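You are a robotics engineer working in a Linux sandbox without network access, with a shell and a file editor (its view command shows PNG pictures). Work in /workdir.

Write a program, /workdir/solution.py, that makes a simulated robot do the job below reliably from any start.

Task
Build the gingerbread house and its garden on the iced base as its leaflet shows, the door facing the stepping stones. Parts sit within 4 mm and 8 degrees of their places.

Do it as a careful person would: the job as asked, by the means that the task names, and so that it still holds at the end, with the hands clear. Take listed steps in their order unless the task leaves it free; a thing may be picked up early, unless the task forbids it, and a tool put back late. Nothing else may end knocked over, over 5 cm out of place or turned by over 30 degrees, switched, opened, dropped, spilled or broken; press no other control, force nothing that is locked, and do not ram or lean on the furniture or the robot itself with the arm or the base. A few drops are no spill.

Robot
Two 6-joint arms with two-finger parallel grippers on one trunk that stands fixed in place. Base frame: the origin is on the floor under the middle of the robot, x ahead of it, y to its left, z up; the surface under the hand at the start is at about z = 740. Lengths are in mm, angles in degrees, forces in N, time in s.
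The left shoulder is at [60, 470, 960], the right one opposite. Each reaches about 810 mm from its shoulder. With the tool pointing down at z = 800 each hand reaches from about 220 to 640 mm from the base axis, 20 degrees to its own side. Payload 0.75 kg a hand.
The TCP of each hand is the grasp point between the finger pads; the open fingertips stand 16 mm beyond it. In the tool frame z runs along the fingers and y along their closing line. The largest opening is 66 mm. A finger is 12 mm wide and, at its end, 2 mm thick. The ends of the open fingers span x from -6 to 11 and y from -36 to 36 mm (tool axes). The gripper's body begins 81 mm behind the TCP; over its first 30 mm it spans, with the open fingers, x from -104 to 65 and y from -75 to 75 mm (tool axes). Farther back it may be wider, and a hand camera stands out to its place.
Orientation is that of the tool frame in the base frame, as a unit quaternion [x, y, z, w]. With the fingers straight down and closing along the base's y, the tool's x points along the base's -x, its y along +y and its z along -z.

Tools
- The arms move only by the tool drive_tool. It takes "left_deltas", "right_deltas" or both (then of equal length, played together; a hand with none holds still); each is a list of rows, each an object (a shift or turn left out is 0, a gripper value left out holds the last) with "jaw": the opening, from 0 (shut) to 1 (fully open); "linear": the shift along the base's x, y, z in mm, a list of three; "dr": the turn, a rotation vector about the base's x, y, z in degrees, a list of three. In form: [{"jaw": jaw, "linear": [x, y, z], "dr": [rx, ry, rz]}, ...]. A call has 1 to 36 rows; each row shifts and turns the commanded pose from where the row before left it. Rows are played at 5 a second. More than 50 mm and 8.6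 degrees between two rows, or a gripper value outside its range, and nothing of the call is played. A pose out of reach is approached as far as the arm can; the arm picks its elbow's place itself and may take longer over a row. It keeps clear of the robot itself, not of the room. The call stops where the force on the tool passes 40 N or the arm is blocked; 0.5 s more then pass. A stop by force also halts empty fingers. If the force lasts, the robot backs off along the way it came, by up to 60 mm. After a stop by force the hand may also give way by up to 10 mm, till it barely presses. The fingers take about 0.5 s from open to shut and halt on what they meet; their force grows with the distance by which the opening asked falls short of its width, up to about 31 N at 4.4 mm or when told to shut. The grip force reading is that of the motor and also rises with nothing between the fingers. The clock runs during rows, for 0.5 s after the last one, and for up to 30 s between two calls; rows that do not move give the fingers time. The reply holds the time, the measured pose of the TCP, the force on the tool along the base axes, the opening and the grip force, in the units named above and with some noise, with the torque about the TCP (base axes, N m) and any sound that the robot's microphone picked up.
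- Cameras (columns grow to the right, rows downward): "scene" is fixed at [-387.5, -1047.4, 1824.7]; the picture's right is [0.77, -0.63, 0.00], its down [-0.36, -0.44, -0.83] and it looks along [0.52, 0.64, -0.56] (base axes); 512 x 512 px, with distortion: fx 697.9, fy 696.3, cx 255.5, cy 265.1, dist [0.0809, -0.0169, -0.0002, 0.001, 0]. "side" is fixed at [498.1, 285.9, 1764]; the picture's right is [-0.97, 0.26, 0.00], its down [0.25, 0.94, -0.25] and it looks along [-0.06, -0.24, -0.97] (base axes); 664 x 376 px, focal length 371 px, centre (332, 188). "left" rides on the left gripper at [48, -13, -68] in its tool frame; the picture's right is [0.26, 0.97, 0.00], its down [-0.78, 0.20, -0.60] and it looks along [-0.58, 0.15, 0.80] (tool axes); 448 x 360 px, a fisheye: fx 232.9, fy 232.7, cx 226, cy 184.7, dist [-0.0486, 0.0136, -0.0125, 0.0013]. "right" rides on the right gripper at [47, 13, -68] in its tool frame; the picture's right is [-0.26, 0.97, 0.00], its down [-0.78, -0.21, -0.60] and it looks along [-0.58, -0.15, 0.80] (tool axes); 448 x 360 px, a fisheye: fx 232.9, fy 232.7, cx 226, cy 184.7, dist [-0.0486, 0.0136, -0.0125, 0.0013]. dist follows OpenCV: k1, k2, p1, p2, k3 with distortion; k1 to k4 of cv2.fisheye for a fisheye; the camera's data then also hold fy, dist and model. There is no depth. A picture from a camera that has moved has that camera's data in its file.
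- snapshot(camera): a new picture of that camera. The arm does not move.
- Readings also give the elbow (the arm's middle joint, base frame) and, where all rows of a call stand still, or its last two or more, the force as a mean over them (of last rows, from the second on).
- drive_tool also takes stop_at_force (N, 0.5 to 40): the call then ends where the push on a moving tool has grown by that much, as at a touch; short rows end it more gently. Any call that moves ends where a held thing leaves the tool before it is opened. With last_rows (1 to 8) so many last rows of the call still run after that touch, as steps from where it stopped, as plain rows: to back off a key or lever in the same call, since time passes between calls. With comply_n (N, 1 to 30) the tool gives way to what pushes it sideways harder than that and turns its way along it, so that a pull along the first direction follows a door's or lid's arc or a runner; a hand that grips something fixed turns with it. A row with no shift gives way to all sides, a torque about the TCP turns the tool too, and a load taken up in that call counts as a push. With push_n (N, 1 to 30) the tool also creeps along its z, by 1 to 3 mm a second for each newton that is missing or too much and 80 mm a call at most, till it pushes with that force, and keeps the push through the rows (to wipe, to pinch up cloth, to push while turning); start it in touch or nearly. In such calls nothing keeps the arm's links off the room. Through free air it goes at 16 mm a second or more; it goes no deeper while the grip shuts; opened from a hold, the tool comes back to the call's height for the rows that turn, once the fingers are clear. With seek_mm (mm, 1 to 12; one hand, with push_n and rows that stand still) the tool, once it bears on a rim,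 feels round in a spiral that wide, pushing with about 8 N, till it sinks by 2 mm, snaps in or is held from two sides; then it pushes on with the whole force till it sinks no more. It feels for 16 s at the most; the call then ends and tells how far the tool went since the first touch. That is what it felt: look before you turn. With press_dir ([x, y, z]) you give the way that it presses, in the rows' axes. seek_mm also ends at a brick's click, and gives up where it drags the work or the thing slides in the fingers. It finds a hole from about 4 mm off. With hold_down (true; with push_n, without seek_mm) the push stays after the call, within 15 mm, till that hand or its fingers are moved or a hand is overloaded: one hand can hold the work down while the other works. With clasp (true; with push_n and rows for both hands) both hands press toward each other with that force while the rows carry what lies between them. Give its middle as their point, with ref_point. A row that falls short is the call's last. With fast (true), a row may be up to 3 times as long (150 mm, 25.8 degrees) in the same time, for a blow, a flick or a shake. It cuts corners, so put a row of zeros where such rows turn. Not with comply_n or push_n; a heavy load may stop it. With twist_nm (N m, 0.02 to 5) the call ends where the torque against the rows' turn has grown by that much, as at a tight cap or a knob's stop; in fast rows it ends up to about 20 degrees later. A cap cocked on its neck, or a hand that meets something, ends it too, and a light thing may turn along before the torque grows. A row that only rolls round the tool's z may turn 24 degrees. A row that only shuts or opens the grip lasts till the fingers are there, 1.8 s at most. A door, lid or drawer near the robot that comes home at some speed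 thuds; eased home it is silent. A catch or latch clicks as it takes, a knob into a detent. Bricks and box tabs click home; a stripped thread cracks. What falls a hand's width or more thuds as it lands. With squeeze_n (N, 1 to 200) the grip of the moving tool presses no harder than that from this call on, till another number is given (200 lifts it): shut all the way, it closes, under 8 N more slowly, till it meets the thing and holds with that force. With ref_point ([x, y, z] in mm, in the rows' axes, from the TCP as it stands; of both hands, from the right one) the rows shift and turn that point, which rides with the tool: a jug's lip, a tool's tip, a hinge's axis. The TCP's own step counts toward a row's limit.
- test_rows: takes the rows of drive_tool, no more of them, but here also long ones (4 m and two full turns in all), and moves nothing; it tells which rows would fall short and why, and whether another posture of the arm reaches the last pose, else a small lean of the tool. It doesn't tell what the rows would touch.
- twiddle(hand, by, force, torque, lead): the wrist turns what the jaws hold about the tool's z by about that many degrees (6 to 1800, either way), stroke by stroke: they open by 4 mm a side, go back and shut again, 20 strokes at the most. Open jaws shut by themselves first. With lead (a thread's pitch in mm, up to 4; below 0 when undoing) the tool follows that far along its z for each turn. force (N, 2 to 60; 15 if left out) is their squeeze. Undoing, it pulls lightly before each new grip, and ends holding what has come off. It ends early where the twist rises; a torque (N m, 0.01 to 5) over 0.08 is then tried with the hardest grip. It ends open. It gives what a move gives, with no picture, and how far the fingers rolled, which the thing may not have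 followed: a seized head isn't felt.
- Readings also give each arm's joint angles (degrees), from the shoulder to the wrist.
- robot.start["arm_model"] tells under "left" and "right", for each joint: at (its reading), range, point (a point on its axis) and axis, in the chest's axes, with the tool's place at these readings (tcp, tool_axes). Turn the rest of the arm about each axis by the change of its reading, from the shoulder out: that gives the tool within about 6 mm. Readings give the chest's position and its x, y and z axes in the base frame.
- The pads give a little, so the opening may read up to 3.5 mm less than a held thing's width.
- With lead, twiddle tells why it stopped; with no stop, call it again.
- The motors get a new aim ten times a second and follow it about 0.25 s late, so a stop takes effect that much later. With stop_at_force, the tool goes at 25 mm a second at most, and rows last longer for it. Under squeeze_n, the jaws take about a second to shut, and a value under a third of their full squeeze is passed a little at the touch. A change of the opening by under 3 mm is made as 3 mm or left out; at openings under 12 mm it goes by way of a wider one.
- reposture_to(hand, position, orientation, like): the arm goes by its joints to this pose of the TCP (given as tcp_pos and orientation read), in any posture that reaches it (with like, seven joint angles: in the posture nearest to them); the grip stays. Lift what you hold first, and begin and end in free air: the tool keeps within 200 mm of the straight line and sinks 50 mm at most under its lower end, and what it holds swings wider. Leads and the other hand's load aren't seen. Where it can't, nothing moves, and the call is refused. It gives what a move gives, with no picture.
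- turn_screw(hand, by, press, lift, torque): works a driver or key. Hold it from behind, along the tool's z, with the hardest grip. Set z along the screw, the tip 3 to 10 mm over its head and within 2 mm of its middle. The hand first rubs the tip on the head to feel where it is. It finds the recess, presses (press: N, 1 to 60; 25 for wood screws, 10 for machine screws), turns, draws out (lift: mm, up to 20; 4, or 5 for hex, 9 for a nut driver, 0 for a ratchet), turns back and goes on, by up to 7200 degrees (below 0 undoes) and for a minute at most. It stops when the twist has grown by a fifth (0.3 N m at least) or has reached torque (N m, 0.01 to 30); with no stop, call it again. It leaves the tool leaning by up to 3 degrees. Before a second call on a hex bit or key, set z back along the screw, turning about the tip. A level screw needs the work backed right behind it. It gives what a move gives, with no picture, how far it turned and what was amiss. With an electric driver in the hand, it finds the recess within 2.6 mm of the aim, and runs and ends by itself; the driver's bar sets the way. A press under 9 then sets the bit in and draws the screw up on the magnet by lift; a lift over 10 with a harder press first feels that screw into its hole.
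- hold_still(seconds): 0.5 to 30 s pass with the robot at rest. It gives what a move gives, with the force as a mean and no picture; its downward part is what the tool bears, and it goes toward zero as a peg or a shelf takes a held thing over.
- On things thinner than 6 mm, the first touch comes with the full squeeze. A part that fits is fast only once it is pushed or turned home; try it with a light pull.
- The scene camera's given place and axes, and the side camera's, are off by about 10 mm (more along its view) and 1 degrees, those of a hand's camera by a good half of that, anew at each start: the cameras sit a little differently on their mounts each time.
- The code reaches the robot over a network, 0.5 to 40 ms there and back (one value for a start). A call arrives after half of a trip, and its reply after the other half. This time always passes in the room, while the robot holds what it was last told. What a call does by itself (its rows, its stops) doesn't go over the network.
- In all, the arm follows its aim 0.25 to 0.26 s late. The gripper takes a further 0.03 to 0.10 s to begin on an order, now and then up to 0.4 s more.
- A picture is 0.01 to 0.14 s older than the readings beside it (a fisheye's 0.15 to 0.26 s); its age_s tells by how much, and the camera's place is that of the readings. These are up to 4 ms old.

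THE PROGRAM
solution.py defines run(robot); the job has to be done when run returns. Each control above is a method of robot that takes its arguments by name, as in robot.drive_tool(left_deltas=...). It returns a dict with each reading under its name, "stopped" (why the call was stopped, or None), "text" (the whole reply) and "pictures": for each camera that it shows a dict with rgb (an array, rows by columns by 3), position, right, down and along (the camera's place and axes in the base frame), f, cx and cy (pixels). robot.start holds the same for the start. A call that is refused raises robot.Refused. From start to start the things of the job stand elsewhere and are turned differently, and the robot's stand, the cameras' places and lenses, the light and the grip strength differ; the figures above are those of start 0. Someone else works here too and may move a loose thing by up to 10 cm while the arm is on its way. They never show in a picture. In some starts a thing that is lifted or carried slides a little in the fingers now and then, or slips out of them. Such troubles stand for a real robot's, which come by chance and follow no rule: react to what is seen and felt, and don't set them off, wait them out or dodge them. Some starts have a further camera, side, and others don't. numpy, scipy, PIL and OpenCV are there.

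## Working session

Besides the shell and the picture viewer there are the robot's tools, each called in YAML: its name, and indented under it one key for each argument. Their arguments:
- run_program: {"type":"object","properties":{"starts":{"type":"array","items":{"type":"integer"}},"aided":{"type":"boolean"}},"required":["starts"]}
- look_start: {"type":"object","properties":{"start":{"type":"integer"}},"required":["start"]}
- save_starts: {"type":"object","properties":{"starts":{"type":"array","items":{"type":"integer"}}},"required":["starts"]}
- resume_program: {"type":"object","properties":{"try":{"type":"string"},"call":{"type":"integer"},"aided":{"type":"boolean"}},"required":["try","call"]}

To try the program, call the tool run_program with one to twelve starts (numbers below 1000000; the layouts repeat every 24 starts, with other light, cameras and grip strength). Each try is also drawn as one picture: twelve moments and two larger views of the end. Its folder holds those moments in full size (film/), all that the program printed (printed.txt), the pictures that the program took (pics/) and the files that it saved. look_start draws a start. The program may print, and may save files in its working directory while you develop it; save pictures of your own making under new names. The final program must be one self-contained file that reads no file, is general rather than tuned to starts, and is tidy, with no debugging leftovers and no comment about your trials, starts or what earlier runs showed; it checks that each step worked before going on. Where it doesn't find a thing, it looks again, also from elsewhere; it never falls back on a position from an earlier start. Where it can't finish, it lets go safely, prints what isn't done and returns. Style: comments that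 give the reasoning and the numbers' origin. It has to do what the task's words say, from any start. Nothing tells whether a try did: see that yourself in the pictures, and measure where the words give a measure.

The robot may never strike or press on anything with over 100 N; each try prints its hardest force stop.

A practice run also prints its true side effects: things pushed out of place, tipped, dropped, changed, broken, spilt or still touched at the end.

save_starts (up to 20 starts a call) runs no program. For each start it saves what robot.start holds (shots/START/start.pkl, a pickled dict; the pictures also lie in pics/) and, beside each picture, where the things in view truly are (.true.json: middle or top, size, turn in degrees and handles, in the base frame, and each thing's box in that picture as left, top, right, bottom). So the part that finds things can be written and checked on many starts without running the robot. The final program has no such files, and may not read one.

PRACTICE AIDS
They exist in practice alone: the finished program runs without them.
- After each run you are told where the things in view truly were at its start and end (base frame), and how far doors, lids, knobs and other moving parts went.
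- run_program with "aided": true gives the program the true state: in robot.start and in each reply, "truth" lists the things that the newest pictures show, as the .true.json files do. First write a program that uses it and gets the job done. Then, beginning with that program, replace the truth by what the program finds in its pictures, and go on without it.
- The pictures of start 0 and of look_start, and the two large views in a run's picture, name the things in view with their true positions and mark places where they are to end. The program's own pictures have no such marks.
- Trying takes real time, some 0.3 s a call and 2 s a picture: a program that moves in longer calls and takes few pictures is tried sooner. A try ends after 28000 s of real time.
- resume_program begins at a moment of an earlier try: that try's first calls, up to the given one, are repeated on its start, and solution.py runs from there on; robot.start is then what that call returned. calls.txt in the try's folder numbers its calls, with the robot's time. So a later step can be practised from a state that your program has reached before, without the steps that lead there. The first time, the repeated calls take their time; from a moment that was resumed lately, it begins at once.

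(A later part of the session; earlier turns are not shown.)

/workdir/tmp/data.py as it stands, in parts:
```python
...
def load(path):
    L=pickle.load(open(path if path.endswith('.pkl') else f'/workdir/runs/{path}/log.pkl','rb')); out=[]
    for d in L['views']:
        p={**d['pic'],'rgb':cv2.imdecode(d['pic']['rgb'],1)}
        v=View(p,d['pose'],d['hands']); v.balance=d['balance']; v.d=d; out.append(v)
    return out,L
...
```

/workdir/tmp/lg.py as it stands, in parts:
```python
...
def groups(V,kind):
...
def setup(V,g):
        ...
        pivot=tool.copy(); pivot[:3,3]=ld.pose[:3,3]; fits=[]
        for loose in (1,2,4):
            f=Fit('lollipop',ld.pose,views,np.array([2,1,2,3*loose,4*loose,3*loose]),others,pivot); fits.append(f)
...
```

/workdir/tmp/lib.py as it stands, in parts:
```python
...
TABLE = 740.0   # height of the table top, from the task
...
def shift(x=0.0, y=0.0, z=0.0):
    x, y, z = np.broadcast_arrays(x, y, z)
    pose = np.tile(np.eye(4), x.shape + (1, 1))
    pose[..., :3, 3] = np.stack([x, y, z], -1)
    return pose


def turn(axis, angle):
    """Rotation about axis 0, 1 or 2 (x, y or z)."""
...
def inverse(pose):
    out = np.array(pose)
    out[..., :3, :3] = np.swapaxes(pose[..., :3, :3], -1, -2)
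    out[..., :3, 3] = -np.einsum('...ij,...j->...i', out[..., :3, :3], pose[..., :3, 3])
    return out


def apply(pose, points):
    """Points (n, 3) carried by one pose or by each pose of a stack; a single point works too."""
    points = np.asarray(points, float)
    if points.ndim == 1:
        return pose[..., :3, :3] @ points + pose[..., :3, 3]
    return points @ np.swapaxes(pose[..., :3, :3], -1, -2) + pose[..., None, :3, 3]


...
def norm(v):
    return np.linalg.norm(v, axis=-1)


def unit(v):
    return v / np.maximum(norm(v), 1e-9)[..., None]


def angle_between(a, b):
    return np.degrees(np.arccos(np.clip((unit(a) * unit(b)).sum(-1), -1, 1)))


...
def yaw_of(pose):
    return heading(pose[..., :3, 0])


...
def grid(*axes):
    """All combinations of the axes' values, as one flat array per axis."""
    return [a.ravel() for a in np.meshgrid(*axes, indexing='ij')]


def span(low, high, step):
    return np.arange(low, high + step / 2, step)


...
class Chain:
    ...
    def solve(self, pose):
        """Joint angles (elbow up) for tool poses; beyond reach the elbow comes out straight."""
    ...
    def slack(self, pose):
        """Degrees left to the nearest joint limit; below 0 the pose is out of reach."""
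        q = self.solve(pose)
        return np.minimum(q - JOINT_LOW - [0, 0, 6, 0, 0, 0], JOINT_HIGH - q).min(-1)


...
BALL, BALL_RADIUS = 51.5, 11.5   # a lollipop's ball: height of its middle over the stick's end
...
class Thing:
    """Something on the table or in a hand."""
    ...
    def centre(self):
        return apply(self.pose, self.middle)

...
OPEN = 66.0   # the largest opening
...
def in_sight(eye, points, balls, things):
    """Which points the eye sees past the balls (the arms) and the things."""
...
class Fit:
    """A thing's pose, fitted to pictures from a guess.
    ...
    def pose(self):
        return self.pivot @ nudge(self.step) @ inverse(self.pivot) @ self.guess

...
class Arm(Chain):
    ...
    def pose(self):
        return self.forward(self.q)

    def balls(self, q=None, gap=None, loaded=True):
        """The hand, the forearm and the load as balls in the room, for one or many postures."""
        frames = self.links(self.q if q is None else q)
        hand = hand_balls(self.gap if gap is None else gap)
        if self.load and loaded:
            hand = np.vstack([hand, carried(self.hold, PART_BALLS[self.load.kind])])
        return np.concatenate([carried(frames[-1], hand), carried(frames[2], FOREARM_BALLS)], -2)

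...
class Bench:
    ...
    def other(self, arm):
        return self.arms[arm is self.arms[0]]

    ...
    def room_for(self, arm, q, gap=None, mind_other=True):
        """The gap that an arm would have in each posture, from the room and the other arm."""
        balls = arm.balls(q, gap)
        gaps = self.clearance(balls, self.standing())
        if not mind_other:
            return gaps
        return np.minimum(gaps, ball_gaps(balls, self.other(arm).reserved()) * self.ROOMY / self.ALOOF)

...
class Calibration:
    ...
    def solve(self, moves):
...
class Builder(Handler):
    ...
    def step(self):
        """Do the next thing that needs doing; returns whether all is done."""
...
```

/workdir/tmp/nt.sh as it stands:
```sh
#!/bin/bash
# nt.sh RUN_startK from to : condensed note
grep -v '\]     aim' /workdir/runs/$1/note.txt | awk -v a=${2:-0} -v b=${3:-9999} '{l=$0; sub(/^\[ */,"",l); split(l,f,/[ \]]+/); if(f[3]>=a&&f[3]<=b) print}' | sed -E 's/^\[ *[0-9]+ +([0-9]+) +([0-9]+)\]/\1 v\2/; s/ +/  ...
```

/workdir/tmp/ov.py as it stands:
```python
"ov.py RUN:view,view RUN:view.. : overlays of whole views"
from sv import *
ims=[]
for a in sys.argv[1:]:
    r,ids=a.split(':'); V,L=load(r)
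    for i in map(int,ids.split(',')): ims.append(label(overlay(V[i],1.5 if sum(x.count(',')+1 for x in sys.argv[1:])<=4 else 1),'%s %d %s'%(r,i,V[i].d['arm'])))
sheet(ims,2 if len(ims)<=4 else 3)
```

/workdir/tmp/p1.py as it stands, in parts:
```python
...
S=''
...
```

```bash
cd /workdir/tmp; cat fake2.py; cat all.sh; cat lib_extra.py | head -20; cat ../src/b_kin.py
```

```text
# kinematic stand-in with perfect perception: checks that planning and paths work
import pickle,sys,numpy as np,os,time,traceback
from world import *
import lib as S
class R:
    class Refused(Exception): pass
    def __init__(s,k):
        s.start=pickle.load(open(f'/workdir/shots/{k}/start.pkl','rb')); s.r=dict(s.start); s.T={n:S.Arm(s,n).pose for n in('left','right')}; s.rows=0
    def out(s,n):
        T=s.T[n]; s.r.update({n+'_tcp_pos':T[:3,3],n+'_orientation':S.Rotation.from_matrix(T[:3,:3]).as_quat(),n+'_joint angles':np.insert(S.Chain(n).solve(T),2,0),'stopped':None}); return dict(s.r)
    def reposture_to(s,hand,**k): return s.out(hand)
    def drive_tool(s,**k):
        for n in s.T:
            if n+'_deltas' in k:
                for row in k[n+'_deltas']:
                    s.T[n]=S.moved(s.T[n],np.r_[row['linear'],row['dr']]); s.rows+=1
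                    if 'jaw' in row: s.r[n+'_finger_gap']=row['jaw']*66 or s.width
                s.rows+=2.5
                return s.out(n)
    def snapshot(s,camera): return {'pictures':s.start['pictures']}
class F:
    def __init__(s,kind,guess,views,*a,**k): s.pose=guess; s.match=1; s.count=100; s.thing=Thing(kind,guess); s.views=views; s.step=np.zeros(6)
S.Fit=F; S.Arm.order_for=lambda s,q,lead=0: s.forward(q); S.Builder.calibrate=lambda s,n:None; S.Builder.lower=lambda s,arm,seat,*a:(arm.glide(s.base.pose@seat@inverse(arm.hold)),True)[1]
import world as W; W.R0=R
def wrapm(name,g):
    f=getattr(S.Builder,name); setattr(S.Builder,name,lambda s,*a,**k:(g(s,*a),f(s,*a,**k))[1])
wrapm('close_on',lambda s,arm,t,g,w:setattr(s.robot,'width',w-1))
wrapm('pick',lambda s,t,arm,*a:print(t.kind[:4]+':'+arm.name[0].upper(),end='',flush=True))
wrapm('hand_over',lambda s,*a:print('~',end='')); wrapm('put_down',lambda s,*a:print('_',end=' ')); wrapm('drag',lambda s,h,st:(setattr(s.robot,'width',0),print(h.kind,st[:2],end=' ')))
wrapm('seat',lambda s,arm,seat:print('>%s%.0f'%(arm.name[0].upper(),s.plan_seating(arm,s.base.pose@seat)[0]),end=' '))
if __name__=='__main__':
  for k in map(int,sys.argv[1:]):
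    t0=time.time(); b=world(k,S.Builder); b.rack_place=Thing('rack',b.rack.pose); print(k,end=' ')
    try:
        for arm in sorted(b.arms,key=lambda a:-abs(a.pose[1,3])): b.travel(arm,arm.home,shoo=False)
        b.arrange()
        for n in range(70):
            if b.step(): break
        else: print('ENDLESS',b.todo()[0][0])
    except Trouble as e: print('TROUBLE',e,[(f.name,f.lineno) for f in traceback.extract_tb(e.__traceback__)][1:],end=' ')
    print('| %.0f s sim, %.0f cpu'%(b.robot.rows*.2,time.time()-t0))
#!/bin/bash
cd /workdir/tmp; export OMP_NUM_THREADS=1 OPENBLAS_NUM_THREADS=1
python3 fake2.py 0 1 2 3 4 5 6 7 8 9 10 11 > f1.txt 2>&1 &
python3 fake2.py 12 13 14 15 16 17 18 19 20 21 22 23 > f2.txt 2>&1; wait
from lib import *
import pickle
np.set_printoptions(precision=2,suppress=True,linewidth=200)
def readq(ch,n,r):
    q=np.delete(r[n+'_joint angles'],2); T=shift(*r[n+'_tcp_pos']); T[:3,:3]=Rotation.from_quat(r[n+'_orientation']).as_matrix()
    return q+np.linalg.lstsq(np.vstack([np.eye(6),ch.jacobian(q)]),np.r_[np.zeros(6),difference(ch.forward(q),T)],rcond=None)[0]


# ---------------------------------------------------------------------------------------------
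# Kinematics (link lengths and joint ranges as robot.start["arm_model"] gives them)
# ---------------------------------------------------------------------------------------------

UPPER_ARM = np.array([59.55, 0.0, 300.0])
FOREARM, HAND = 300.0, 199.74
# The ranges less what a reading can be off the true angle. The wrist stays bent by 7 degrees or
# more: straight, it is singular and the two rolls would whirl.
JOINT_LOW = np.array([-100.0, -75.0, 14.0, -150.0, 7.0, -168.0])
JOINT_HIGH = np.array([170.0, 69.4, 170.0, 150.0, 120.0, 168.0])


class Chain:
    """One arm's joints: waist, shoulder, elbow, forearm roll, wrist bend, tool roll."""

    def __init__(self, name):
        self.sign = 1.0 if name == 'right' else -1.0
        self.shoulder = np.array([60.0, -470.0 * self.sign, 960.0])

    def links(self, q):
        """The frame after each joint, and last the tool's."""
        q = np.moveaxis(np.asarray(q, float), -1, 0)
        frames = [shift(*self.shoulder) @ turn(2, self.sign * q[0])]
        for step in (turn(1, q[1]), shift(*UPPER_ARM) @ turn(1, q[2]),
                     shift(z=FOREARM) @ turn(2, self.sign * q[3]), turn(1, q[4]),
                     turn(2, self.sign * q[5]), shift(z=HAND)):
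            frames.append(frames[-1] @ step)
        return frames

    def forward(self, q):
        return self.links(q)[-1]

    def jacobian(self, q, point=None):
        """Shift (mm) of a point on the tool and turn (degrees), per degree of each joint."""
        frames = self.links(q)
        point = frames[-1][:3, 3] if point is None else point
        axes = np.array([f[:3, k] * (self.sign if k == 2 else 1.0)
                         for f, k in zip(frames, (2, 1, 1, 2, 1, 2))])
        levers = point - np.array([f[:3, 3] for f in frames[:6]])
        return np.vstack([np.radians(np.cross(axes, levers)).T, axes.T])

    def solve(self, pose):
        """Joint angles (elbow up) for tool poses; beyond reach the elbow comes out straight."""
        wrist = pose[..., :3, 3] - HAND * pose[..., :3, 2] - self.shoulder
        upper, far = norm(UPPER_ARM), norm(wrist)
        crank = np.degrees(np.arctan2(UPPER_ARM[0], UPPER_ARM[2]))

        def corner(a, b, opposite):
            cosine = (a * a + b * b - opposite * opposite) / (2 * a * b)
            return np.degrees(np.arccos(np.clip(cosine, -1, 1)))

        waist = heading(wrist)
        shoulder = angle_between(wrist, Z) - corner(upper, far, FOREARM) - crank
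        elbow = 180.0 - corner(upper, FOREARM, far) + crank
        rest = inverse(turn(2, waist) @ turn(1, shoulder + elbow)) @ pose
        return np.stack([self.sign * waist, shoulder, elbow, self.sign * heading(rest[..., :3, 2]),
                         angle_between(rest[..., :3, 2], Z),
                         self.sign * np.degrees(np.arctan2(rest[..., 2, 1], -rest[..., 2, 0]))], -1)

    def lifted(self, pose, height):
        """A pose that much higher, and drawn in toward the shoulder as far as reach demands."""
        inward = unit((self.shoulder - pose[:3, 3]) * [1, 1, 0])
        tries = np.array([moved(pose, height * Z + d * inward) for d in (0, 15, 30, 60, 100)])
        q = self.solve(tries[np.argmax(self.slack(tries) > 0)])
        return self.forward(np.clip(q, JOINT_LOW, JOINT_HIGH))

    def slack(self, pose):
        """Degrees left to the nearest joint limit; below 0 the pose is out of reach."""
        q = self.solve(pose)
        return np.minimum(q - JOINT_LOW - [0, 0, 6, 0, 0, 0], JOINT_HIGH - q).min(-1)
```

```bash
cd /workdir/tmp; cat > st.py <<'E'
"state(V,i): a Builder on a kinematic stand-in, as things stood at view i"
from sv import *
import lib as S
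class Rb:
    class Refused(Exception): pass
    def __init__(s,k): s.start=pickle.load(open(f'/workdir/shots/{k%24}/start.pkl','rb'))
def state(V,i,k=0):
    b=S.Builder(Rb(k)); d=V[i].d
    for arm in b.arms:
        w=[v for v in V[:i+2] if v.d['arm']==arm.name][-1].d if arm.name!=d['arm'] else d
        arm.reading,arm.zero,arm.mount=w['reading'],w['zero'],w['mount']; arm.gap=w.get('gap',66)
        def go(path,gap=None,free=True,arm=arm):
            arm.reading=path[-1]-arm.zero; arm.gap=arm.gap if gap is None else gap
            if arm.load: arm.load.pose=arm.pose@arm.hold
        arm.follow=go; arm.anchor=lambda:None
    for kind,p,seated,held in d['things']:
        t=S.Thing(kind,p); b.things.append(t)
        if kind=='base': b.base=t
        if kind=='rack': b.rack=t; b.left_end=355
        if kind=='block': b.right_end=t.centre[1]-115
        if seated:
            t.seat=inverse(b.base.pose)@p
        if held:
            arm=min(b.arms,key=lambda a:norm(a.pose[:3,3]-t.centre)); arm.load=t; arm.hold=inverse(arm.pose)@p; arm.grasp=inverse(arm.hold)
            arm.width={'lollipop':23,'roof':19,'stem':18,'cap':28.5,'candy stick':9}.get(kind,6.5); arm.gap=arm.width-2
    r0=[t for t in next(v for v in V if any(t[0]=='rack' for t in v.d['things']) and any(t[0]=='block' for t in v.d['things'])).d['things'] if t[0]=='rack'][0]
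    b.rack_place=S.Thing('rack',r0[1]); b.left_end=b.rack_place.centre[1]+125; b.floor,b.far_end=TABLE,np.inf; b.arranged=True
    return b
E
cat > t1.py <<'E'
from st import *
V,L=load(sys.argv[1]); i=int(sys.argv[2]); b=state(V,i)
arm=[a for a in b.arms if a.load][0]; h=b.other(arm); ld=arm.load
tip=apply(ld.pose,-BALL*Z); eye=(arm.pose@arm.mount)[:3,3]
print('tip',tip,'own ray',unit(eye-tip),'tool z',arm.pose[:3,2],'y',arm.pose[:3,1], 'base',b.base.centre,yaw_of(b.base.pose))
spots=np.array([tip-14*Z+Z,tip,tip+10*Z])
distance, slope, bearing, roll = grid((170,220,280,340), (20, 35, 50, 65, 80), span(0, 330, 30), span(0, 330, 30))
cams = (shift(*spots.mean(0)) @ turn(2, bearing) @ turn(1, slope) @ shift(z=distance) @ turn(0, 180) @ turn(2, roll) @ turn(0, -16))
poses=cams@inverse(h.mount); ok=h.slack(poses)>5
for d in (170,220,280,340):
  print('dist',d)
  for s in (20,35,50,65,80):
    row=''
    for be in span(0,330,30):
        m=np.flatnonzero((distance==d)&(slope==s)&(bearing==be)); 
        if not ok[m].any(): row+='   . '; continue
        m=m[ok[m]]; room=b.room_for(h,h.solve(poses[m]),OPEN).max()
        vis=in_sight(cams[m[0],:3,3],spots,arm.balls(loaded=False),b.things).sum()
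        row+='  %s%d '%('+' if room>22 else 'x',vis)
    print('%2d'%s,row)
E
python3 t1.py 028_start106 245; python3 t1.py 028_start106 227
```

```text
tip [271.47 -25.59 769.38] own ray [-0.32  0.54  0.78] tool z [ 0.48 -0.32 -0.82] y [0.82 0.51 0.28] base [323.75 -26.66 748.26] -92.71882132697762
dist 170
20   x0   x0   x1   x0   x0   x0   x0   x0   x1   x1   x1   x1 
35   x0   x0   x0   x1   x0   x0   x0   x1   x1    .    .    . 
50   x0   x0   x0   x1   x1   x1   x1   x1    .    .    .    . 
65    .   x0   x0   x1   x2   x2   x2   x2    .    .    .    . 
80    .   x0   x0   x1   x1   x1   x1    .    .    .    .    . 
dist 220
20   x0   +0   x1   x0   x0   x0   x0   x0   x1   x1   x1   x1 
35   x0   x0   x0   x1   x0   x0   x0   x1   x1    .    .    . 
50   x0   x0   x0   +1   x1   x1   x1   x1    .    .    .    . 
65    .   x0   x0   +1   x2   x2   x2   x2    .    .    .    . 
80    .   x0   x0   x1   x1   x1   x1    .    .    .    .    . 
dist 280
20   +0   +0   +1   x0   x0   x0   x0   x0   x1    .    .   x1 
35   +0   +0   +0   +1   x0   x0   x0   x1    .    .    .    . 
50    .   +0   +0   +1   +1   x1   x1   x1    .    .    .    . 
65    .   +0   +0   +1   +2   x2   x2    .    .    .    .    . 
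80    .   x0   +0   +1   x1   x1   x1    .    .    .    .    . 
dist 340
20   +0   +0   +1   +0   +0   x0   x0   x0    .    .    .    . 
35    .   +0   +0   +1   +0   x0   x0   x1    .    .    .    . 
50    .   +0   +0   +1   +1   +1   x1   x1    .    .    .    . 
65    .   +0   +0   +1   +2   x2   x2    .    .    .    .    . 
80    .    .   +0   x1   x1   x1   x1    .    .    .    .    . 
tip [276.57  58.47 771.98] own ray [0.39 0.7  0.59] tool z [-0.05 -0.86 -0.5 ] y [ 0.27 -0.5   0.83] base [323.44 -27.72 748.26] -92.2600233461766
dist 170
20   x1   x1   x0   x0   x0   x1   x1   x1   x1   x1   x1   x1 
35   x0    .    .    .    .   x1   x1   x1   x1   x1   x0   x0 
50    .    .    .    .    .   x1   x1   x1   x1   x1   x0   x0 
65    .    .    .    .    .    .   x2   x2   x2   x2   x0   x0 
80    .    .    .    .    .    .   x2   x2   x2   x2   x0   x0 
dist 220
20   +1   x1    .    .   x0   x1   x1   +1   +1   +1   +1   +0 
35   x0    .    .    .    .   x1   +1   +1   +1   +1   +1   x0 
50    .    .    .    .    .   x1   x1   +1   +1   x1   x0   x0 
65    .    .    .    .    .    .   x2   x2   x2   x2   x0   x0 
80    .    .    .    .    .    .   x2   x2   x2   x2   x0   x0 
dist 280
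20   +1    .    .    .    .   +1   +1   +1   +1   +1   +1   +0 
35    .    .    .    .    .   x1   x1   +1   +1   +1   +1   +0 
50    .    .    .    .    .   x1   x1   x1   +1   +1   +0   +0 
65    .    .    .    .    .    .   x2   x2   x2   +2   +0   x0 
80    .    .    .    .    .    .   x2   x2   x2   x1   x0    . 
dist 340
20    .    .    .    .    .   +1   +1   +1   +1   +1   +1   +0 
35    .    .    .    .    .   x1   x1   +1   +1   +1   +1   +0 
50    .    .    .    .    .    .   x1   x1   +1   +1   +0   +0 
65    .    .    .    .    .    .   x2   x2   +2   +2   +0   +0 
80    .    .    .    .    .    .   x2   x2   x2   +1   +0    . 
```

```bash
cd /workdir/tmp; cat > lg2.py <<'E'
from lg import *
for r in sys.argv[1:]:
    V,L=load(r); print(r)
    for g in groups(V,'lollipop'):
        views,ld,base,others,tool=setup(V,g); out=[]
        pivot=tool.copy(); pivot[:3,3]=ld.pose[:3,3]; fits=[]
        for loose in (1,2,4,8):
            f=Fit('lollipop',ld.pose,views,np.array([2,1,2,2*loose,3*loose,2*loose]),others,pivot); fits.append(f)
            out.append('%.2f/%2.0f'%(f.match,angle_between(f.pose[:3,2],ld.pose[:3,2])))
        tr=[t for t in V[g[0]].d['truth'] if 'lolli' in t['name'] and norm(np.array(t['centre'])-ld.centre)<25]
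        print(g,fits[0].count,*out,fits[0].step[:3].round(1),tr and tr[0]['centre'])
E
python3 lg2.py 028_start102 028_start109 | cut -c1-120
```

```text
028_start102
[234] 29 0.53/ 0 0.53/ 2 0.52/ 1 0.55/ 7 [-0.9  0.2  2. ] [323.0, -134.0, 766.0]
[235] 30 0.74/ 0 0.80/ 0 0.79/ 1 0.64/12 [ 2.  -0.2 -1.3] [306.0, 179.0, 888.0]
[236, 237] 99 0.69/ 2 0.67/ 2 0.71/ 2 0.70/ 2 [-0.2  1.5 -1.3] [306.0, 179.0, 802.0]
[238, 239] 86 0.60/ 1 0.61/ 3 0.64/ 9 0.62/11 [0.2 0.5 0. ] [309.0, 178.0, 786.0]
[240, 241] 73 0.49/ 2 0.50/ 3 0.52/ 4 0.54/ 3 [ 0.2  0.1 -0.3] [309.0, 178.0, 775.0]
[247] 79 0.81/ 5 0.84/ 7 0.86/ 7 0.85/ 6 [ 0.5 -0.2  0.4] [581.0, -364.0, 761.0]
[248] 77 0.52/ 4 0.60/ 6 0.59/ 6 0.53/ 6 [-0.4 -0.  -1. ] [289.0, 92.0, 888.0]
[249, 250] 157 0.47/ 3 0.48/ 4 0.48/ 4 0.46/ 5 [ 1.4 -0.2 -1.4] [291.0, 90.0, 804.0]
[251, 252] 156 0.40/ 2 0.37/ 1 0.34/10 0.34/33 [-2.  -1.4  1.7] [292.0, 91.0, 789.0]
[253, 254] 159 0.36/ 1 0.33/ 8 0.34/16 0.35/ 9 [ 2.5  0.3 -3. ] [292.0, 91.0, 799.0]
[255, 256] 153 0.39/ 1 0.40/ 2 0.37/16 0.34/25 [-1.4 -1.1  1.3] [291.0, 92.0, 790.0]
[257, 258] 155 0.46/ 2 0.40/ 3 0.40/ 6 0.34/ 6 [-0.7  0.   0.8] [292.0, 91.0, 803.0]
[259, 260] 149 0.49/ 6 0.51/ 6 0.35/26 0.27/31 [-0.1 -0.3 -2.9] [291.0, 90.0, 789.0]
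[261, 262] 159 0.39/ 4 0.49/ 7 0.41/ 5 0.48/ 7 [ 2.3 -0.1 -1.3] [291.0, 90.0, 803.0]
[263, 264] 153 0.51/ 4 0.51/ 4 0.35/23 0.32/33 [-1.4 -1.1  0.8] [291.0, 92.0, 790.0]
[265, 266] 159 0.43/ 5 0.42/ 6 0.39/ 7 0.36/ 8 [ 1.8 -0.  -1.3] [291.0, 92.0, 803.0]
[267, 268] 148 0.37/ 2 0.35/ 3 0.36/18 0.32/30 [-2.2 -1.3  1.5] [290.0, 91.0, 790.0]
[269, 270] 136 0.30/ 5 0.29/16 0.37/22 0.22/29 [-5.2 -0.7 -1. ] [294.0, 91.0, 788.0]
[271, 272] 152 0.29/ 3 0.46/17 0.46/18 0.33/26 [-0.9  0.  -4.3] [294.0, 90.0, 808.0]
[273, 274] 158 0.36/ 3 0.45/15 0.42/18 0.27/31 [-5.  -1.1 -0.9] [287.0, 90.0, 791.0]
[275, 276] 139 0.32/ 2 0.29/ 3 0.30/23 0.20/38 [-6.5 -0.7 -0.5] [289.0, 92.0, 788.0]
[277, 278] 147 0.32/ 4 0.45/12 0.40/12 0.36/19 [-1.9  0.2 -4.5] [290.0, 93.0, 810.0]
[279, 280] 155 0.36/ 5 0.37/11 0.35/17 0.28/33 [-5.9 -0.7 -1.5] [285.0, 92.0, 793.0]
[281, 282] 127 0.24/ 1 0.32/15 0.30/33 0.26/10 [-6.4 -1.3 -2.3] [283.0, 91.0, 785.0]
[339] 63 0.29/ 3 0.47/10 0.45/10 0.31/19 [-1.1  0.1  3.5] [310.0, 177.0, 798.0]
[340] 67 0.45/ 1 0.47/ 3 0.57/ 5 0.49/ 4 [ 0.  -0.5  2. ] [305.0, 188.0, 889.0]
[341, 342] 103 0.31/ 1 0.30/12 0.39/21 0.38/20 [-0.9  1.2  1.5] [304.0, 188.0, 808.0]
[343, 344] 95 0.34/ 3 0.37/ 5 0.39/ 8 0.39/ 6 [ 0.2 -0.4 -1.1] [304.0, 188.0, 789.0]
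[345, 346] 75 0.29/ 2 0.36/ 4 0.36/ 4 0.38/16 [-1.2  0.2 -2.3] [305.0, 185.0, 784.0]
[347, 348] 101 0.35/ 2 0.37/16 0.39/18 0.29/18 [-0.9  0.1 -1.6] [304.0, 186.0, 805.0]
[349, 350] 90 0.36/ 2 0.36/ 2 0.42/ 6 0.39/ 5 [-0.3 -0.3 -2.3] [302.0, 192.0, 791.0]
[351, 352] 76 0.31/ 2 0.30/ 4 0.38/ 9 0.30/ 3 [-0.7  0.  -2.6] [303.0, 190.0, 783.0]
[394] 52 0.24/ 2 0.37/ 9 0.41/17 0.24/32 [-0.5 -0.9  0.4] []
[395] 71 0.33/ 3 0.37/10 0.41/12 0.21/17 [-0.1 -0.6 -0.2] []
[396, 397] 116 0.13/ 4 0.20/17 0.28/24 0.23/28 [-1.7  0.1  1.6] []
[398, 399] 90 0.12/ 1 0.12/ 3 0.29/31 0.20/30 [4.2 0.1 0.4] []
[400, 401] 83 0.17/ 1 0.21/ 6 0.19/ 1 0.24/30 [-0.5 -0.3  0.6] []
[423] 36 0.23/ 0 0.32/ 8 0.42/23 0.30/21 [-1.   0.1  1.1] []
[424] 63 0.40/ 2 0.40/ 2 0.38/25 0.40/22 [-1.2 -0.1  1.2] []
[425, 426] 118 0.18/ 1 0.24/13 0.26/18 0.39/41 [ 0.1 -0.7 -1.1] []
[427, 428] 109 0.15/ 6 0.13/ 5 0.32/26 0.27/27 [ 0.5 -0.6 -0.4] []
[429, 430] 76 0.21/ 1 0.23/ 1 0.24/10 0.09/14 [-0.4 -0.7  0. ] []
[454] 61 0.50/ 2 0.51/ 5 0.43/12 0.43/12 [-0.3 -0.  -0.3] []
[455] 72 0.24/ 5 0.27/ 6 0.30/17 0.32/20 [-0.6 -0.2  1.9] []
[456, 457] 132 0.27/ 5 0.29/ 7 0.24/26 0.10/29 [ 2.8  0.4 -4.1] []
[458, 459] 112 0.18/ 1 0.24/ 2 0.18/ 1 0.17/ 1 [0.  0.7 0. ] []
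[460, 461] 100 0.34/ 3 0.35/ 3 0.34/ 3 0.35/ 3 [-0.9 -0.2  0.9] []
[486] 59 0.48/ 0 0.45/ 4 0.34/13 0.40/30 [ 1.4  0.  -0.6] [288.0, 194.0, 787.0]
[487] 58 0.77/ 2 0.79/ 3 0.76/ 4 0.78/ 4 [ 1.1 -0.2 -1.2] [508.0, 178.0, 766.0]
[491] 28 0.46/ 0 0.47/ 1 0.46/ 2 0.35/ 8 [-0.7  0.   0.6] [510.0, 173.0, 771.0]
[492] 28 0.50/ 0 0.51/ 1 0.44/ 3 0.45/ 8 [ 1.2  0.3 -1.8] [306.0, 179.0, 889.0]
[493, 494] 84 0.69/ 2 0.72/ 6 0.71/ 7 0.70/ 7 [0.3 0.7 0.3] [305.0, 178.0, 801.0]
[495, 496] 83 0.66/ 3 0.66/ 3 0.64/ 3 0.66/ 3 [-0.  -1.  -0.1] [306.0, 177.0, 788.0]
[497, 498] 55 0.22/ 4 0.25/ 5 0.32/13 0.37/10 [4.1 0.9 4. ] [310.0, 176.0, 785.0]
[499, 500] 99 0.36/ 2 0.47/ 3 0.51/17 0.36/11 [ 8.9 -0.9 -4.6] [310.0, 176.0, 811.0]
[501, 502] 88 0.32/ 3 0.34/ 5 0.52/11 0.33/ 5 [ 7.2 -0.4 -1.8] [306.0, 177.0, 795.0]
[503, 504] 57 0.15/ 1 0.32/ 7 0.29/ 7 0.30/ 8 [ 1.9  1.2 -0.1] [306.0, 176.0, 784.0]
[505, 506] 86 0.73/ 7 0.73/ 7 0.73/ 8 0.73/ 7 [-0.6 -0.6  0.1] [306.0, 176.0, 805.0]
[507] 56 0.44/ 1 0.44/ 1 0.64/ 4 0.62/ 5 [-1.6 -0.8  2.6] [520.0, 175.0, 775.0]
028_start109
[35] 60 0.95/ 1 0.93/ 1 0.93/ 1 0.93/ 1 [-3.7  1.   1.9] [347.0, -74.0, 767.0]
[36] 62 0.90/ 1 0.93/ 1 0.91/ 1 0.92/ 1 [2.1 4.5 2.3] [306.0, -184.0, 774.0]
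[270] 30 0.55/ 0 0.53/ 1 0.53/ 2 0.68/33 [0.3 1.2 0.8] [305.0, -183.0, 765.0]
[271] 32 0.65/ 0 0.56/ 0 0.69/ 0 0.72/15 [ 0.2 -0.2 -0.2] [601.0, 289.0, 770.0]
[274] 26 0.63/ 2 0.65/ 6 0.63/ 9 0.62/10 [-2.2  1.   0.5] [603.0, 290.0, 771.0]
[275] 20 0.69/ 0 0.67/ 0 0.67/ 2 0.68/ 6 [ 3.2  1.3 -0. ] [436.0, 31.0, 893.0]
[276, 277] 87 0.36/ 0 0.39/22 0.57/29 0.58/30 [ 0.6 -0.3 -3.1] [438.0, 34.0, 808.0]
[278, 279] 80 0.36/ 1 0.26/18 0.53/25 0.43/34 [ 2.2  0.  -1.6] [436.0, 32.0, 787.0]
[280, 281] 71 0.20/ 2 0.20/ 3 0.25/ 6 0.41/41 [1.2 0.5 0.8] [437.0, 36.0, 781.0]
[309] 8 0.10/ 0 0.10/ 0 0.08/ 0 0.22/ 1 [ 0.5 -0.1  0.4] []
[310] 20 0.59/ 0 0.63/ 1 0.66/ 7 0.67/18 [3.  1.9 0.9] [443.0, 41.0, 907.0]
[311, 312] 65 0.40/ 1 0.45/ 5 0.46/14 0.28/31 [ 0.9 -1.9 -3.2] []
[313, 314] 72 0.47/ 1 0.46/ 2 0.50/ 3 0.40/38 [ 2.8  0.5 -3.3] []
[315, 316] 53 0.44/ 0 0.45/ 0 0.44/ 3 0.41/ 7 [ 2.3 -0.5 -2.9] []
[373] 20 0.48/ 0 0.49/ 1 0.52/ 1 0.52/11 [-0.  -1.3  2. ] [440.0, 43.0, 787.0]
[374] 20 0.66/ 0 0.66/ 0 0.68/ 1 0.71/ 4 [ 0.9 -1.7  2.8] [441.0, 42.0, 899.0]
[375, 376] 87 0.49/ 1 0.50/ 7 0.49/ 8 0.28/37 [ 1.2 -1.2 -2.1] [441.0, 44.0, 816.0]
[377, 378] 90 0.39/ 1 0.37/ 7 0.35/ 7 0.44/35 [ 1.9  0.6 -1.1] [440.0, 42.0, 800.0]
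[379, 380] 77 0.34/ 0 0.33/ 0 0.30/ 9 0.40/66 [ 1.7  1.  -1.2] [439.0, 43.0, 788.0]
[435] 57 0.46/ 3 0.50/ 9 0.57/13 0.39/29 [-0.2 -0.6  0.2] [439.0, 45.0, 785.0]
[436] 57 0.49/ 3 0.54/ 7 0.48/ 5 0.22/23 [ 1.5  0.9 -2.7] [580.0, 219.0, 773.0]
[440] 24 0.50/ 1 0.50/ 1 0.50/ 2 0.48/ 4 [-0.9  0.8 -0.3] [579.0, 222.0, 770.0]
[441] 25 0.59/ 0 0.57/ 1 0.66/ 2 0.53/ 6 [1.1 0.5 1.2] [435.0, 22.0, 888.0]
[442, 443] 82 0.52/ 7 0.55/ 9 0.40/11 0.42/14 [ 0.3 -1.2 -2. ] [434.0, 25.0, 804.0]
[444, 445] 84 0.58/ 2 0.57/ 2 0.57/ 2 0.58/ 2 [ 0.7  0.1 -0.9] [431.0, 24.0, 788.0]
[446, 447] 74 0.50/ 3 0.46/ 4 0.36/23 0.51/28 [-0.2  0.4  0.6] [430.0, 24.0, 801.0]
[448, 449] 75 0.56/ 2 0.57/ 2 0.57/ 2 0.62/13 [0.2 0.8 0.4] [435.0, 28.0, 789.0]
[450, 451] 76 0.44/ 2 0.57/ 8 0.53/ 8 0.40/48 [0.1 0.8 0.8] [435.0, 28.0, 800.0]
[452, 453] 69 0.59/ 3 0.59/ 3 0.58/ 3 0.27/31 [ 0.4  0.9 -0.3] [435.0, 29.0, 788.0]
[454, 455] 44 0.51/ 0 0.49/17 0.59/21 0.39/53 [ 2.  -0.2 -1.1] [433.0, 24.0, 785.0]
[456, 457] 72 0.40/ 2 0.51/ 8 0.58/15 0.49/27 [-0.2  0.4  0.2] [432.0, 24.0, 806.0]
[458, 459] 77 0.57/ 1 0.63/ 1 0.58/ 1 0.56/ 3 [ 0.2 -0.2  0.1] [439.0, 36.0, 792.0]
[460, 461] 87 0.51/ 3 0.50/ 4 0.51/ 4 0.52/ 3 [-1.7  0.8  3.3] [439.0, 35.0, 801.0]
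[462] 32 0.74/ 0 0.72/ 0 0.66/ 4 0.65/10 [-1.3  0.6  2.5] [604.0, 290.0, 773.0]
[466] 77 0.78/ 3 0.80/ 3 0.82/ 3 0.79/ 3 [-1.2  1.2  2. ] [601.0, 296.0, 770.0]
[467] 75 0.58/ 1 0.57/ 1 0.58/ 1 0.57/ 9 [-1.4 -0.1  0.9] [435.0, 27.0, 887.0]
[468, 469] 140 0.65/ 1 0.66/ 1 0.64/ 1 0.63/ 1 [ 0.1 -0.7 -0.8] [433.0, 26.0, 803.0]
[470, 471] 132 0.41/ 2 0.43/ 2 0.40/ 2 0.42/ 2 [ 2.1 -0.2  3.4] [434.0, 23.0, 789.0]
[472, 473] 145 0.60/ 2 0.60/ 2 0.58/ 2 0.61/ 2 [-1.5 -1.5  0.2] [432.0, 24.0, 799.0]
[474, 475] 131 0.40/ 3 0.39/ 3 0.37/ 3 0.38/ 3 [1.2 0.1 3.8] [435.0, 24.0, 788.0]
[476, 477] 143 0.59/ 1 0.58/ 1 0.59/ 1 0.58/ 1 [-1.7 -1.   0.3] [435.0, 24.0, 804.0]
[478, 479] 133 0.40/ 3 0.54/ 2 0.53/ 2 0.55/ 2 [0.6 0.5 3.1] [435.0, 24.0, 788.0]
[480, 481] 144 0.61/ 2 0.61/ 2 0.61/ 2 0.62/ 2 [-1.4 -1.2  0.2] [435.0, 24.0, 801.0]
[482, 483] 140 0.51/ 1 0.52/ 1 0.51/ 1 0.49/ 0 [-1.6 -0.9 -0.3] [434.0, 25.0, 787.0]
[484, 485] 114 0.32/ 0 0.32/ 1 0.36/ 4 0.35/ 3 [ 0.8 -0.1  2.2] [434.0, 25.0, 776.0]
[493] 47 0.65/ 1 0.59/ 1 0.69/20 0.46/ 4 [-0.2 -0.6  0.4] [306.0, -303.0, 771.0]
[494] 49 0.92/ 2 0.92/ 2 0.88/ 2 0.95/ 2 [ 0.5 -0.9 -1. ] [347.0, 27.0, 888.0]
[495, 496] 101 0.56/ 2 0.56/ 9 0.38/25 0.52/31 [-1.8 -0.8  2. ] [346.0, 29.0, 806.0]
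[497, 498] 73 0.32/ 4 0.35/ 5 0.37/ 6 0.28/61 [-3.8 -0.4  2.9] [345.0, 28.0, 788.0]
[499, 500] 67 0.38/ 3 0.35/ 5 0.35/ 7 0.34/ 6 [-0.5 -0.9 -6.3] [342.0, 29.0, 788.0]
[501, 502] 79 0.45/ 2 0.45/ 2 0.47/25 0.29/22 [ 1.9 -0.1 -9.7] [342.0, 26.0, 803.0]
[503, 504] 84 0.36/ 2 0.38/ 2 0.46/ 4 0.32/39 [-0.2 -0.6 -7.3] [343.0, 27.0, 793.0]
[505, 506] 82 0.46/ 2 0.56/ 4 0.52/28 0.53/24 [ 1.3  0.4 -1.4] [342.0, 26.0, 801.0]
[507, 508] 57 0.36/ 4 0.39/ 5 0.51/ 6 0.34/ 6 [-2.1 -0.3  2.2] [348.0, 27.0, 789.0]
[509, 510] 49 0.50/ 5 0.54/ 7 0.56/10 0.41/43 [-0.2  0.4 -5. ] [344.0, 28.0, 787.0]
[511, 512] 68 0.50/ 2 0.52/ 3 0.56/18 0.52/25 [ 3.7  0.7 -3.4] [343.0, 27.0, 803.0]
[513, 514] 62 0.34/ 1 0.41/ 2 0.41/ 2 0.38/37 [-2.7 -0.1  1.7] [350.0, 27.0, 790.0]
[515, 516] 41 0.34/ 2 0.34/ 2 0.33/ 3 0.40/ 3 [-1.8  0.  -1.9] [348.0, 26.0, 786.0]
[517, 518] 66 0.30/ 8 0.34/15 0.44/15 0.37/22 [ 4.7  0.9 -1.8] [349.0, 26.0, 808.0]
[519] 60 0.47/ 1 0.57/13 0.29/18 0.54/28 [ 8.9  1.5 -7.1] [495.0, -360.0, 775.0]
[550] 57 0.50/10 0.67/17 0.60/17 0.42/41 [-0.5 -0.6  2.3] [436.0, 27.0, 798.0]
[551] 44 0.45/ 8 0.59/12 0.44/ 8 0.58/13 [0.2 0.1 2.7] [429.0, 24.0, 886.0]
[552, 553] 101 0.44/ 7 0.46/ 8 0.47/ 8 0.49/ 8 [-0.4  1.1 -1.3] [431.0, 24.0, 803.0]
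[554, 555] 98 0.40/ 6 0.41/ 6 0.48/ 3 0.37/ 6 [ 0.  -0.3 -2. ] [432.0, 26.0, 788.0]
[556] 0 0.00/ 0 0.00/ 0 0.00/ 0 0.00/ 0 [0. 0. 0.] [292.0, 306.0, 983.0]
[557] 0 0.00/ 0 0.00/ 0 0.00/ 0 0.00/ 0 [0. 0. 0.] [292.0, 306.0, 983.0]
[558] 0 0.00/ 0 0.00/ 0 0.00/ 0 0.00/ 0 [0. 0. 0.] [293.0, 306.0, 983.0]
[559] 0 0.00/ 0 0.00/ 0 0.00/ 0 0.00/ 0 [0. 0. 0.] [293.0, 306.0, 983.0]
[560] 0 0.00/ 0 0.00/ 0 0.00/ 0 0.00/ 0 [0. 0. 0.] [293.0, 306.0, 983.0]
[561] 0 0.00/ 0 0.00/ 0 0.00/ 0 0.00/ 0 [0. 0. 0.] [293.0, 306.0, 983.0]
[562] 0 0.00/ 0 0.00/ 0 0.00/ 0 0.00/ 0 [0. 0. 0.] [293.0, 306.0, 983.0]
[563] 0 0.00/ 0 0.00/ 0 0.00/ 0 0.00/ 0 [0. 0. 0.] [293.0, 306.0, 983.0]
[564] 0 0.00/ 0 0.00/ 0 0.00/ 0 0.00/ 0 [0. 0. 0.] [293.0, 306.0, 983.0]
[565] 0 0.00/ 0 0.00/ 0 0.00/ 0 0.00/ 0 [0. 0. 0.] [293.0, 306.0, 983.0]
[566] 0 0.00/ 0 0.00/ 0 0.00/ 0 0.00/ 0 [0. 0. 0.] [293.0, 306.0, 983.0]
[567] 0 0.00/ 0 0.00/ 0 0.00/ 0 0.00/ 0 [0. 0. 0.] [293.0, 306.0, 983.0]
[568] 0 0.00/ 0 0.00/ 0 0.00/ 0 0.00/ 0 [0. 0. 0.] [293.0, 306.0, 983.0]
[569, 570] 97 0.24/ 4 0.29/13 0.25/ 7 0.25/15 [ 1.4 -0.3 -0.7] [293.0, 306.0, 983.0]
```

```bash
cd /workdir/tmp; sed -i 's/for loose in (1,2,4):/for loose in (1,2):/' lg.py; python3 lg.py 028_start102 248 266 | cut -c1-110; cp a.png b.png; python3 lg.py 028_start109 275 281 | cut -c1-110; python3 - <<'E'
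import cv2,numpy as np
a=cv2.imread('a.png'); b=cv2.imread('b.png'); cv2.imwrite('a.png',np.vstack([b[:560],a]))
E
```

```text
[248] 0 m0.59 n74 [-0.4 -0.  -0.9 -1.   5.1  0.8] tip [  4.7 -59.1 117.2] lean 6 doubt [0.5 0.3 1.3 2.2 0.9 2.
[249, 250] 0 m0.46 n156 [ 1.4 -0.2 -1.4 -0.9  3.1  1. ] tip [  5.2 -55.6  31.7] lean 4 doubt [0.2 0.1 0.2 2.1 
[251, 252] 1 m0.50 n155 [-2.2 -1.7  2.  -1.8  4.9  0.8] tip [  2.2 -51.6  16.9] lean 5 doubt [0.2 0.1 0.3 4.  
[253, 254] 0 m0.37 n158 [ 2.6  0.3 -3.1  0.1  0.8  0.2] tip [  4.3 -54.6  27.5] lean 1 doubt [0.3 0.1 0.4 2.  
[255, 256] 0 m0.42 n156 [-1.5 -1.2  1.3  0.4 -0.5 -0.3] tip [ -0.5 -48.6  16.9] lean 1 doubt [0.2 0.2 0.2 1.9 
[257, 258] 0 m0.44 n154 [ 1.  -0.1 -1.9 -0.4  5.1  0.6] tip [  4.8 -55.7  31.1] lean 5 doubt [0.2 0.1 0.2 2.1 
[259, 260] 0 m0.50 n149 [-0.1 -0.3 -2.8 -0.4  6.1  0.7] tip [  6.3 -56.7  19.1] lean 6 doubt [0.1 0.1 0.2 2.2 
[261, 262] 1 m0.50 n148 [ 0.1  0.1 -1.7 -0.3  7.  -0.1] tip [  6.7 -56.7  32.2] lean 7 doubt [0.1 0.1 0.2 3.8 
[263, 264] 0 m0.51 n153 [-1.4 -1.   0.8 -0.2  3.9 -0. ] tip [  2.  -52.1  17.1] lean 4 doubt [0.2 0.2 0.2 2.1 
[265, 266] 0 m0.43 n156 [ 1.7  0.  -1.2 -0.3  5.3  0.1] tip [  4.7 -56.4  30.4] lean 5 doubt [0.2 0.1 0.2 2.2 
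[275] 1 m0.76 n31 [ 3.1  1.4  0.2 -1.3  7.3 -0.5] tip [-82.7 -43.4 117.3] lean 7 doubt [0.3 0.2 0.6 1.3 0.4 5.
[276, 277] 1 m0.53 n95 [ -0.6   0.2  -0.1  -0.6 -25.9  -1.9] tip [-83.6 -75.5  37.2] lean 26 doubt [0.1 0.1 0.
[278, 279] 0 m0.36 n80 [ 2.2 -0.  -1.6 -0.3 -1.   0.1] tip [-84.2 -51.8  14.3] lean 1 doubt [0.1 0.2 0.2 2.9 0
[280, 281] 1 m0.27 n70 [ 2.2 -0.1 -0.9  2.2 -3.2  1.1] tip [-86.4 -52.6   3.9] lean 4 doubt [0.3 0.3 0.4 5.5 1
```

View /workdir/tmp/a.png

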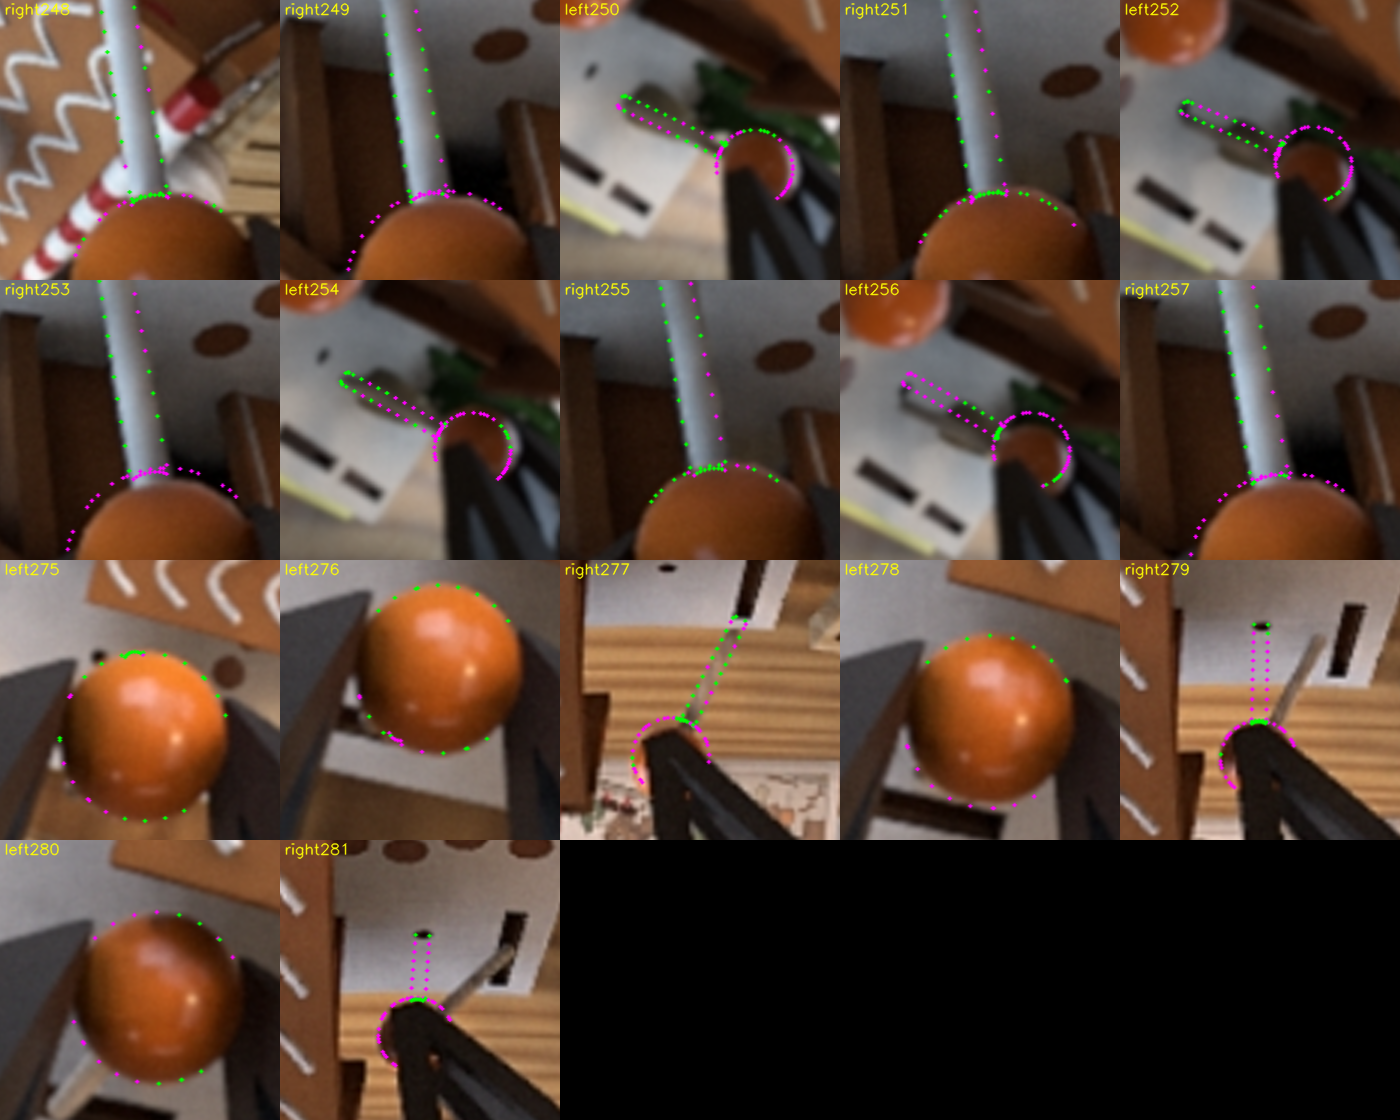

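```bash
cd /workdir/tmp; tmp=1; ./nt.sh 028_start102 246 258 | cut -c1-140; python3 ov.py 028_start102:249,250 028_start109:273,274
```

```text
1410 v246 inspect lollipop [588 -356 737]m0.65 n72 [-0 -0 -0.1 7.2 3.7 -5.8]
1419 v247 pregrasp m0.61 n81 [-0.5 0.1 0.5 -0.1 0.1 0.9]
1429 v247 closed 20.8/23 force 4.3 [-0.9 0.5 -0.1 -0.1 -0.1 0.2]
1432 v248 gauge v1 try0 m0.55 n76 [0.2 -0.2 0.8 0.2 1.5 -1.1] 
1432 v248 pick True lollipop [587 -357 757] right tilt 15 gap 20.8 slack 15
1441 v249 gauge v1 try0 m0.29 n80 [1.8 -0 -0.3 -0.5 2.1 0.3] 
1449 v251 gauge v2 try0 m0.24 n156 [2.1 0.1 -0.7 -1 5.6 0.8] 
1449 v251 lower lollipop right tilt 41 slack 26
1456 v253 gauge v2 try2 m0.27 n130 [-0.5 -1.3 2.2 4.8 -22.7 -1.1] AT [-0.6 -1.3 12.8 -0.2 0.2 0.1]
1461 v255 lower lollipop right tilt 42 slack 25
1469 v257 gauge v2 try0 m0.22 n154 [2.6 0.2 -2.1 -0.1 2.3 -0.1] AT [0.4 -1.5 12.9 -0.4 -0.2 0.1]
```

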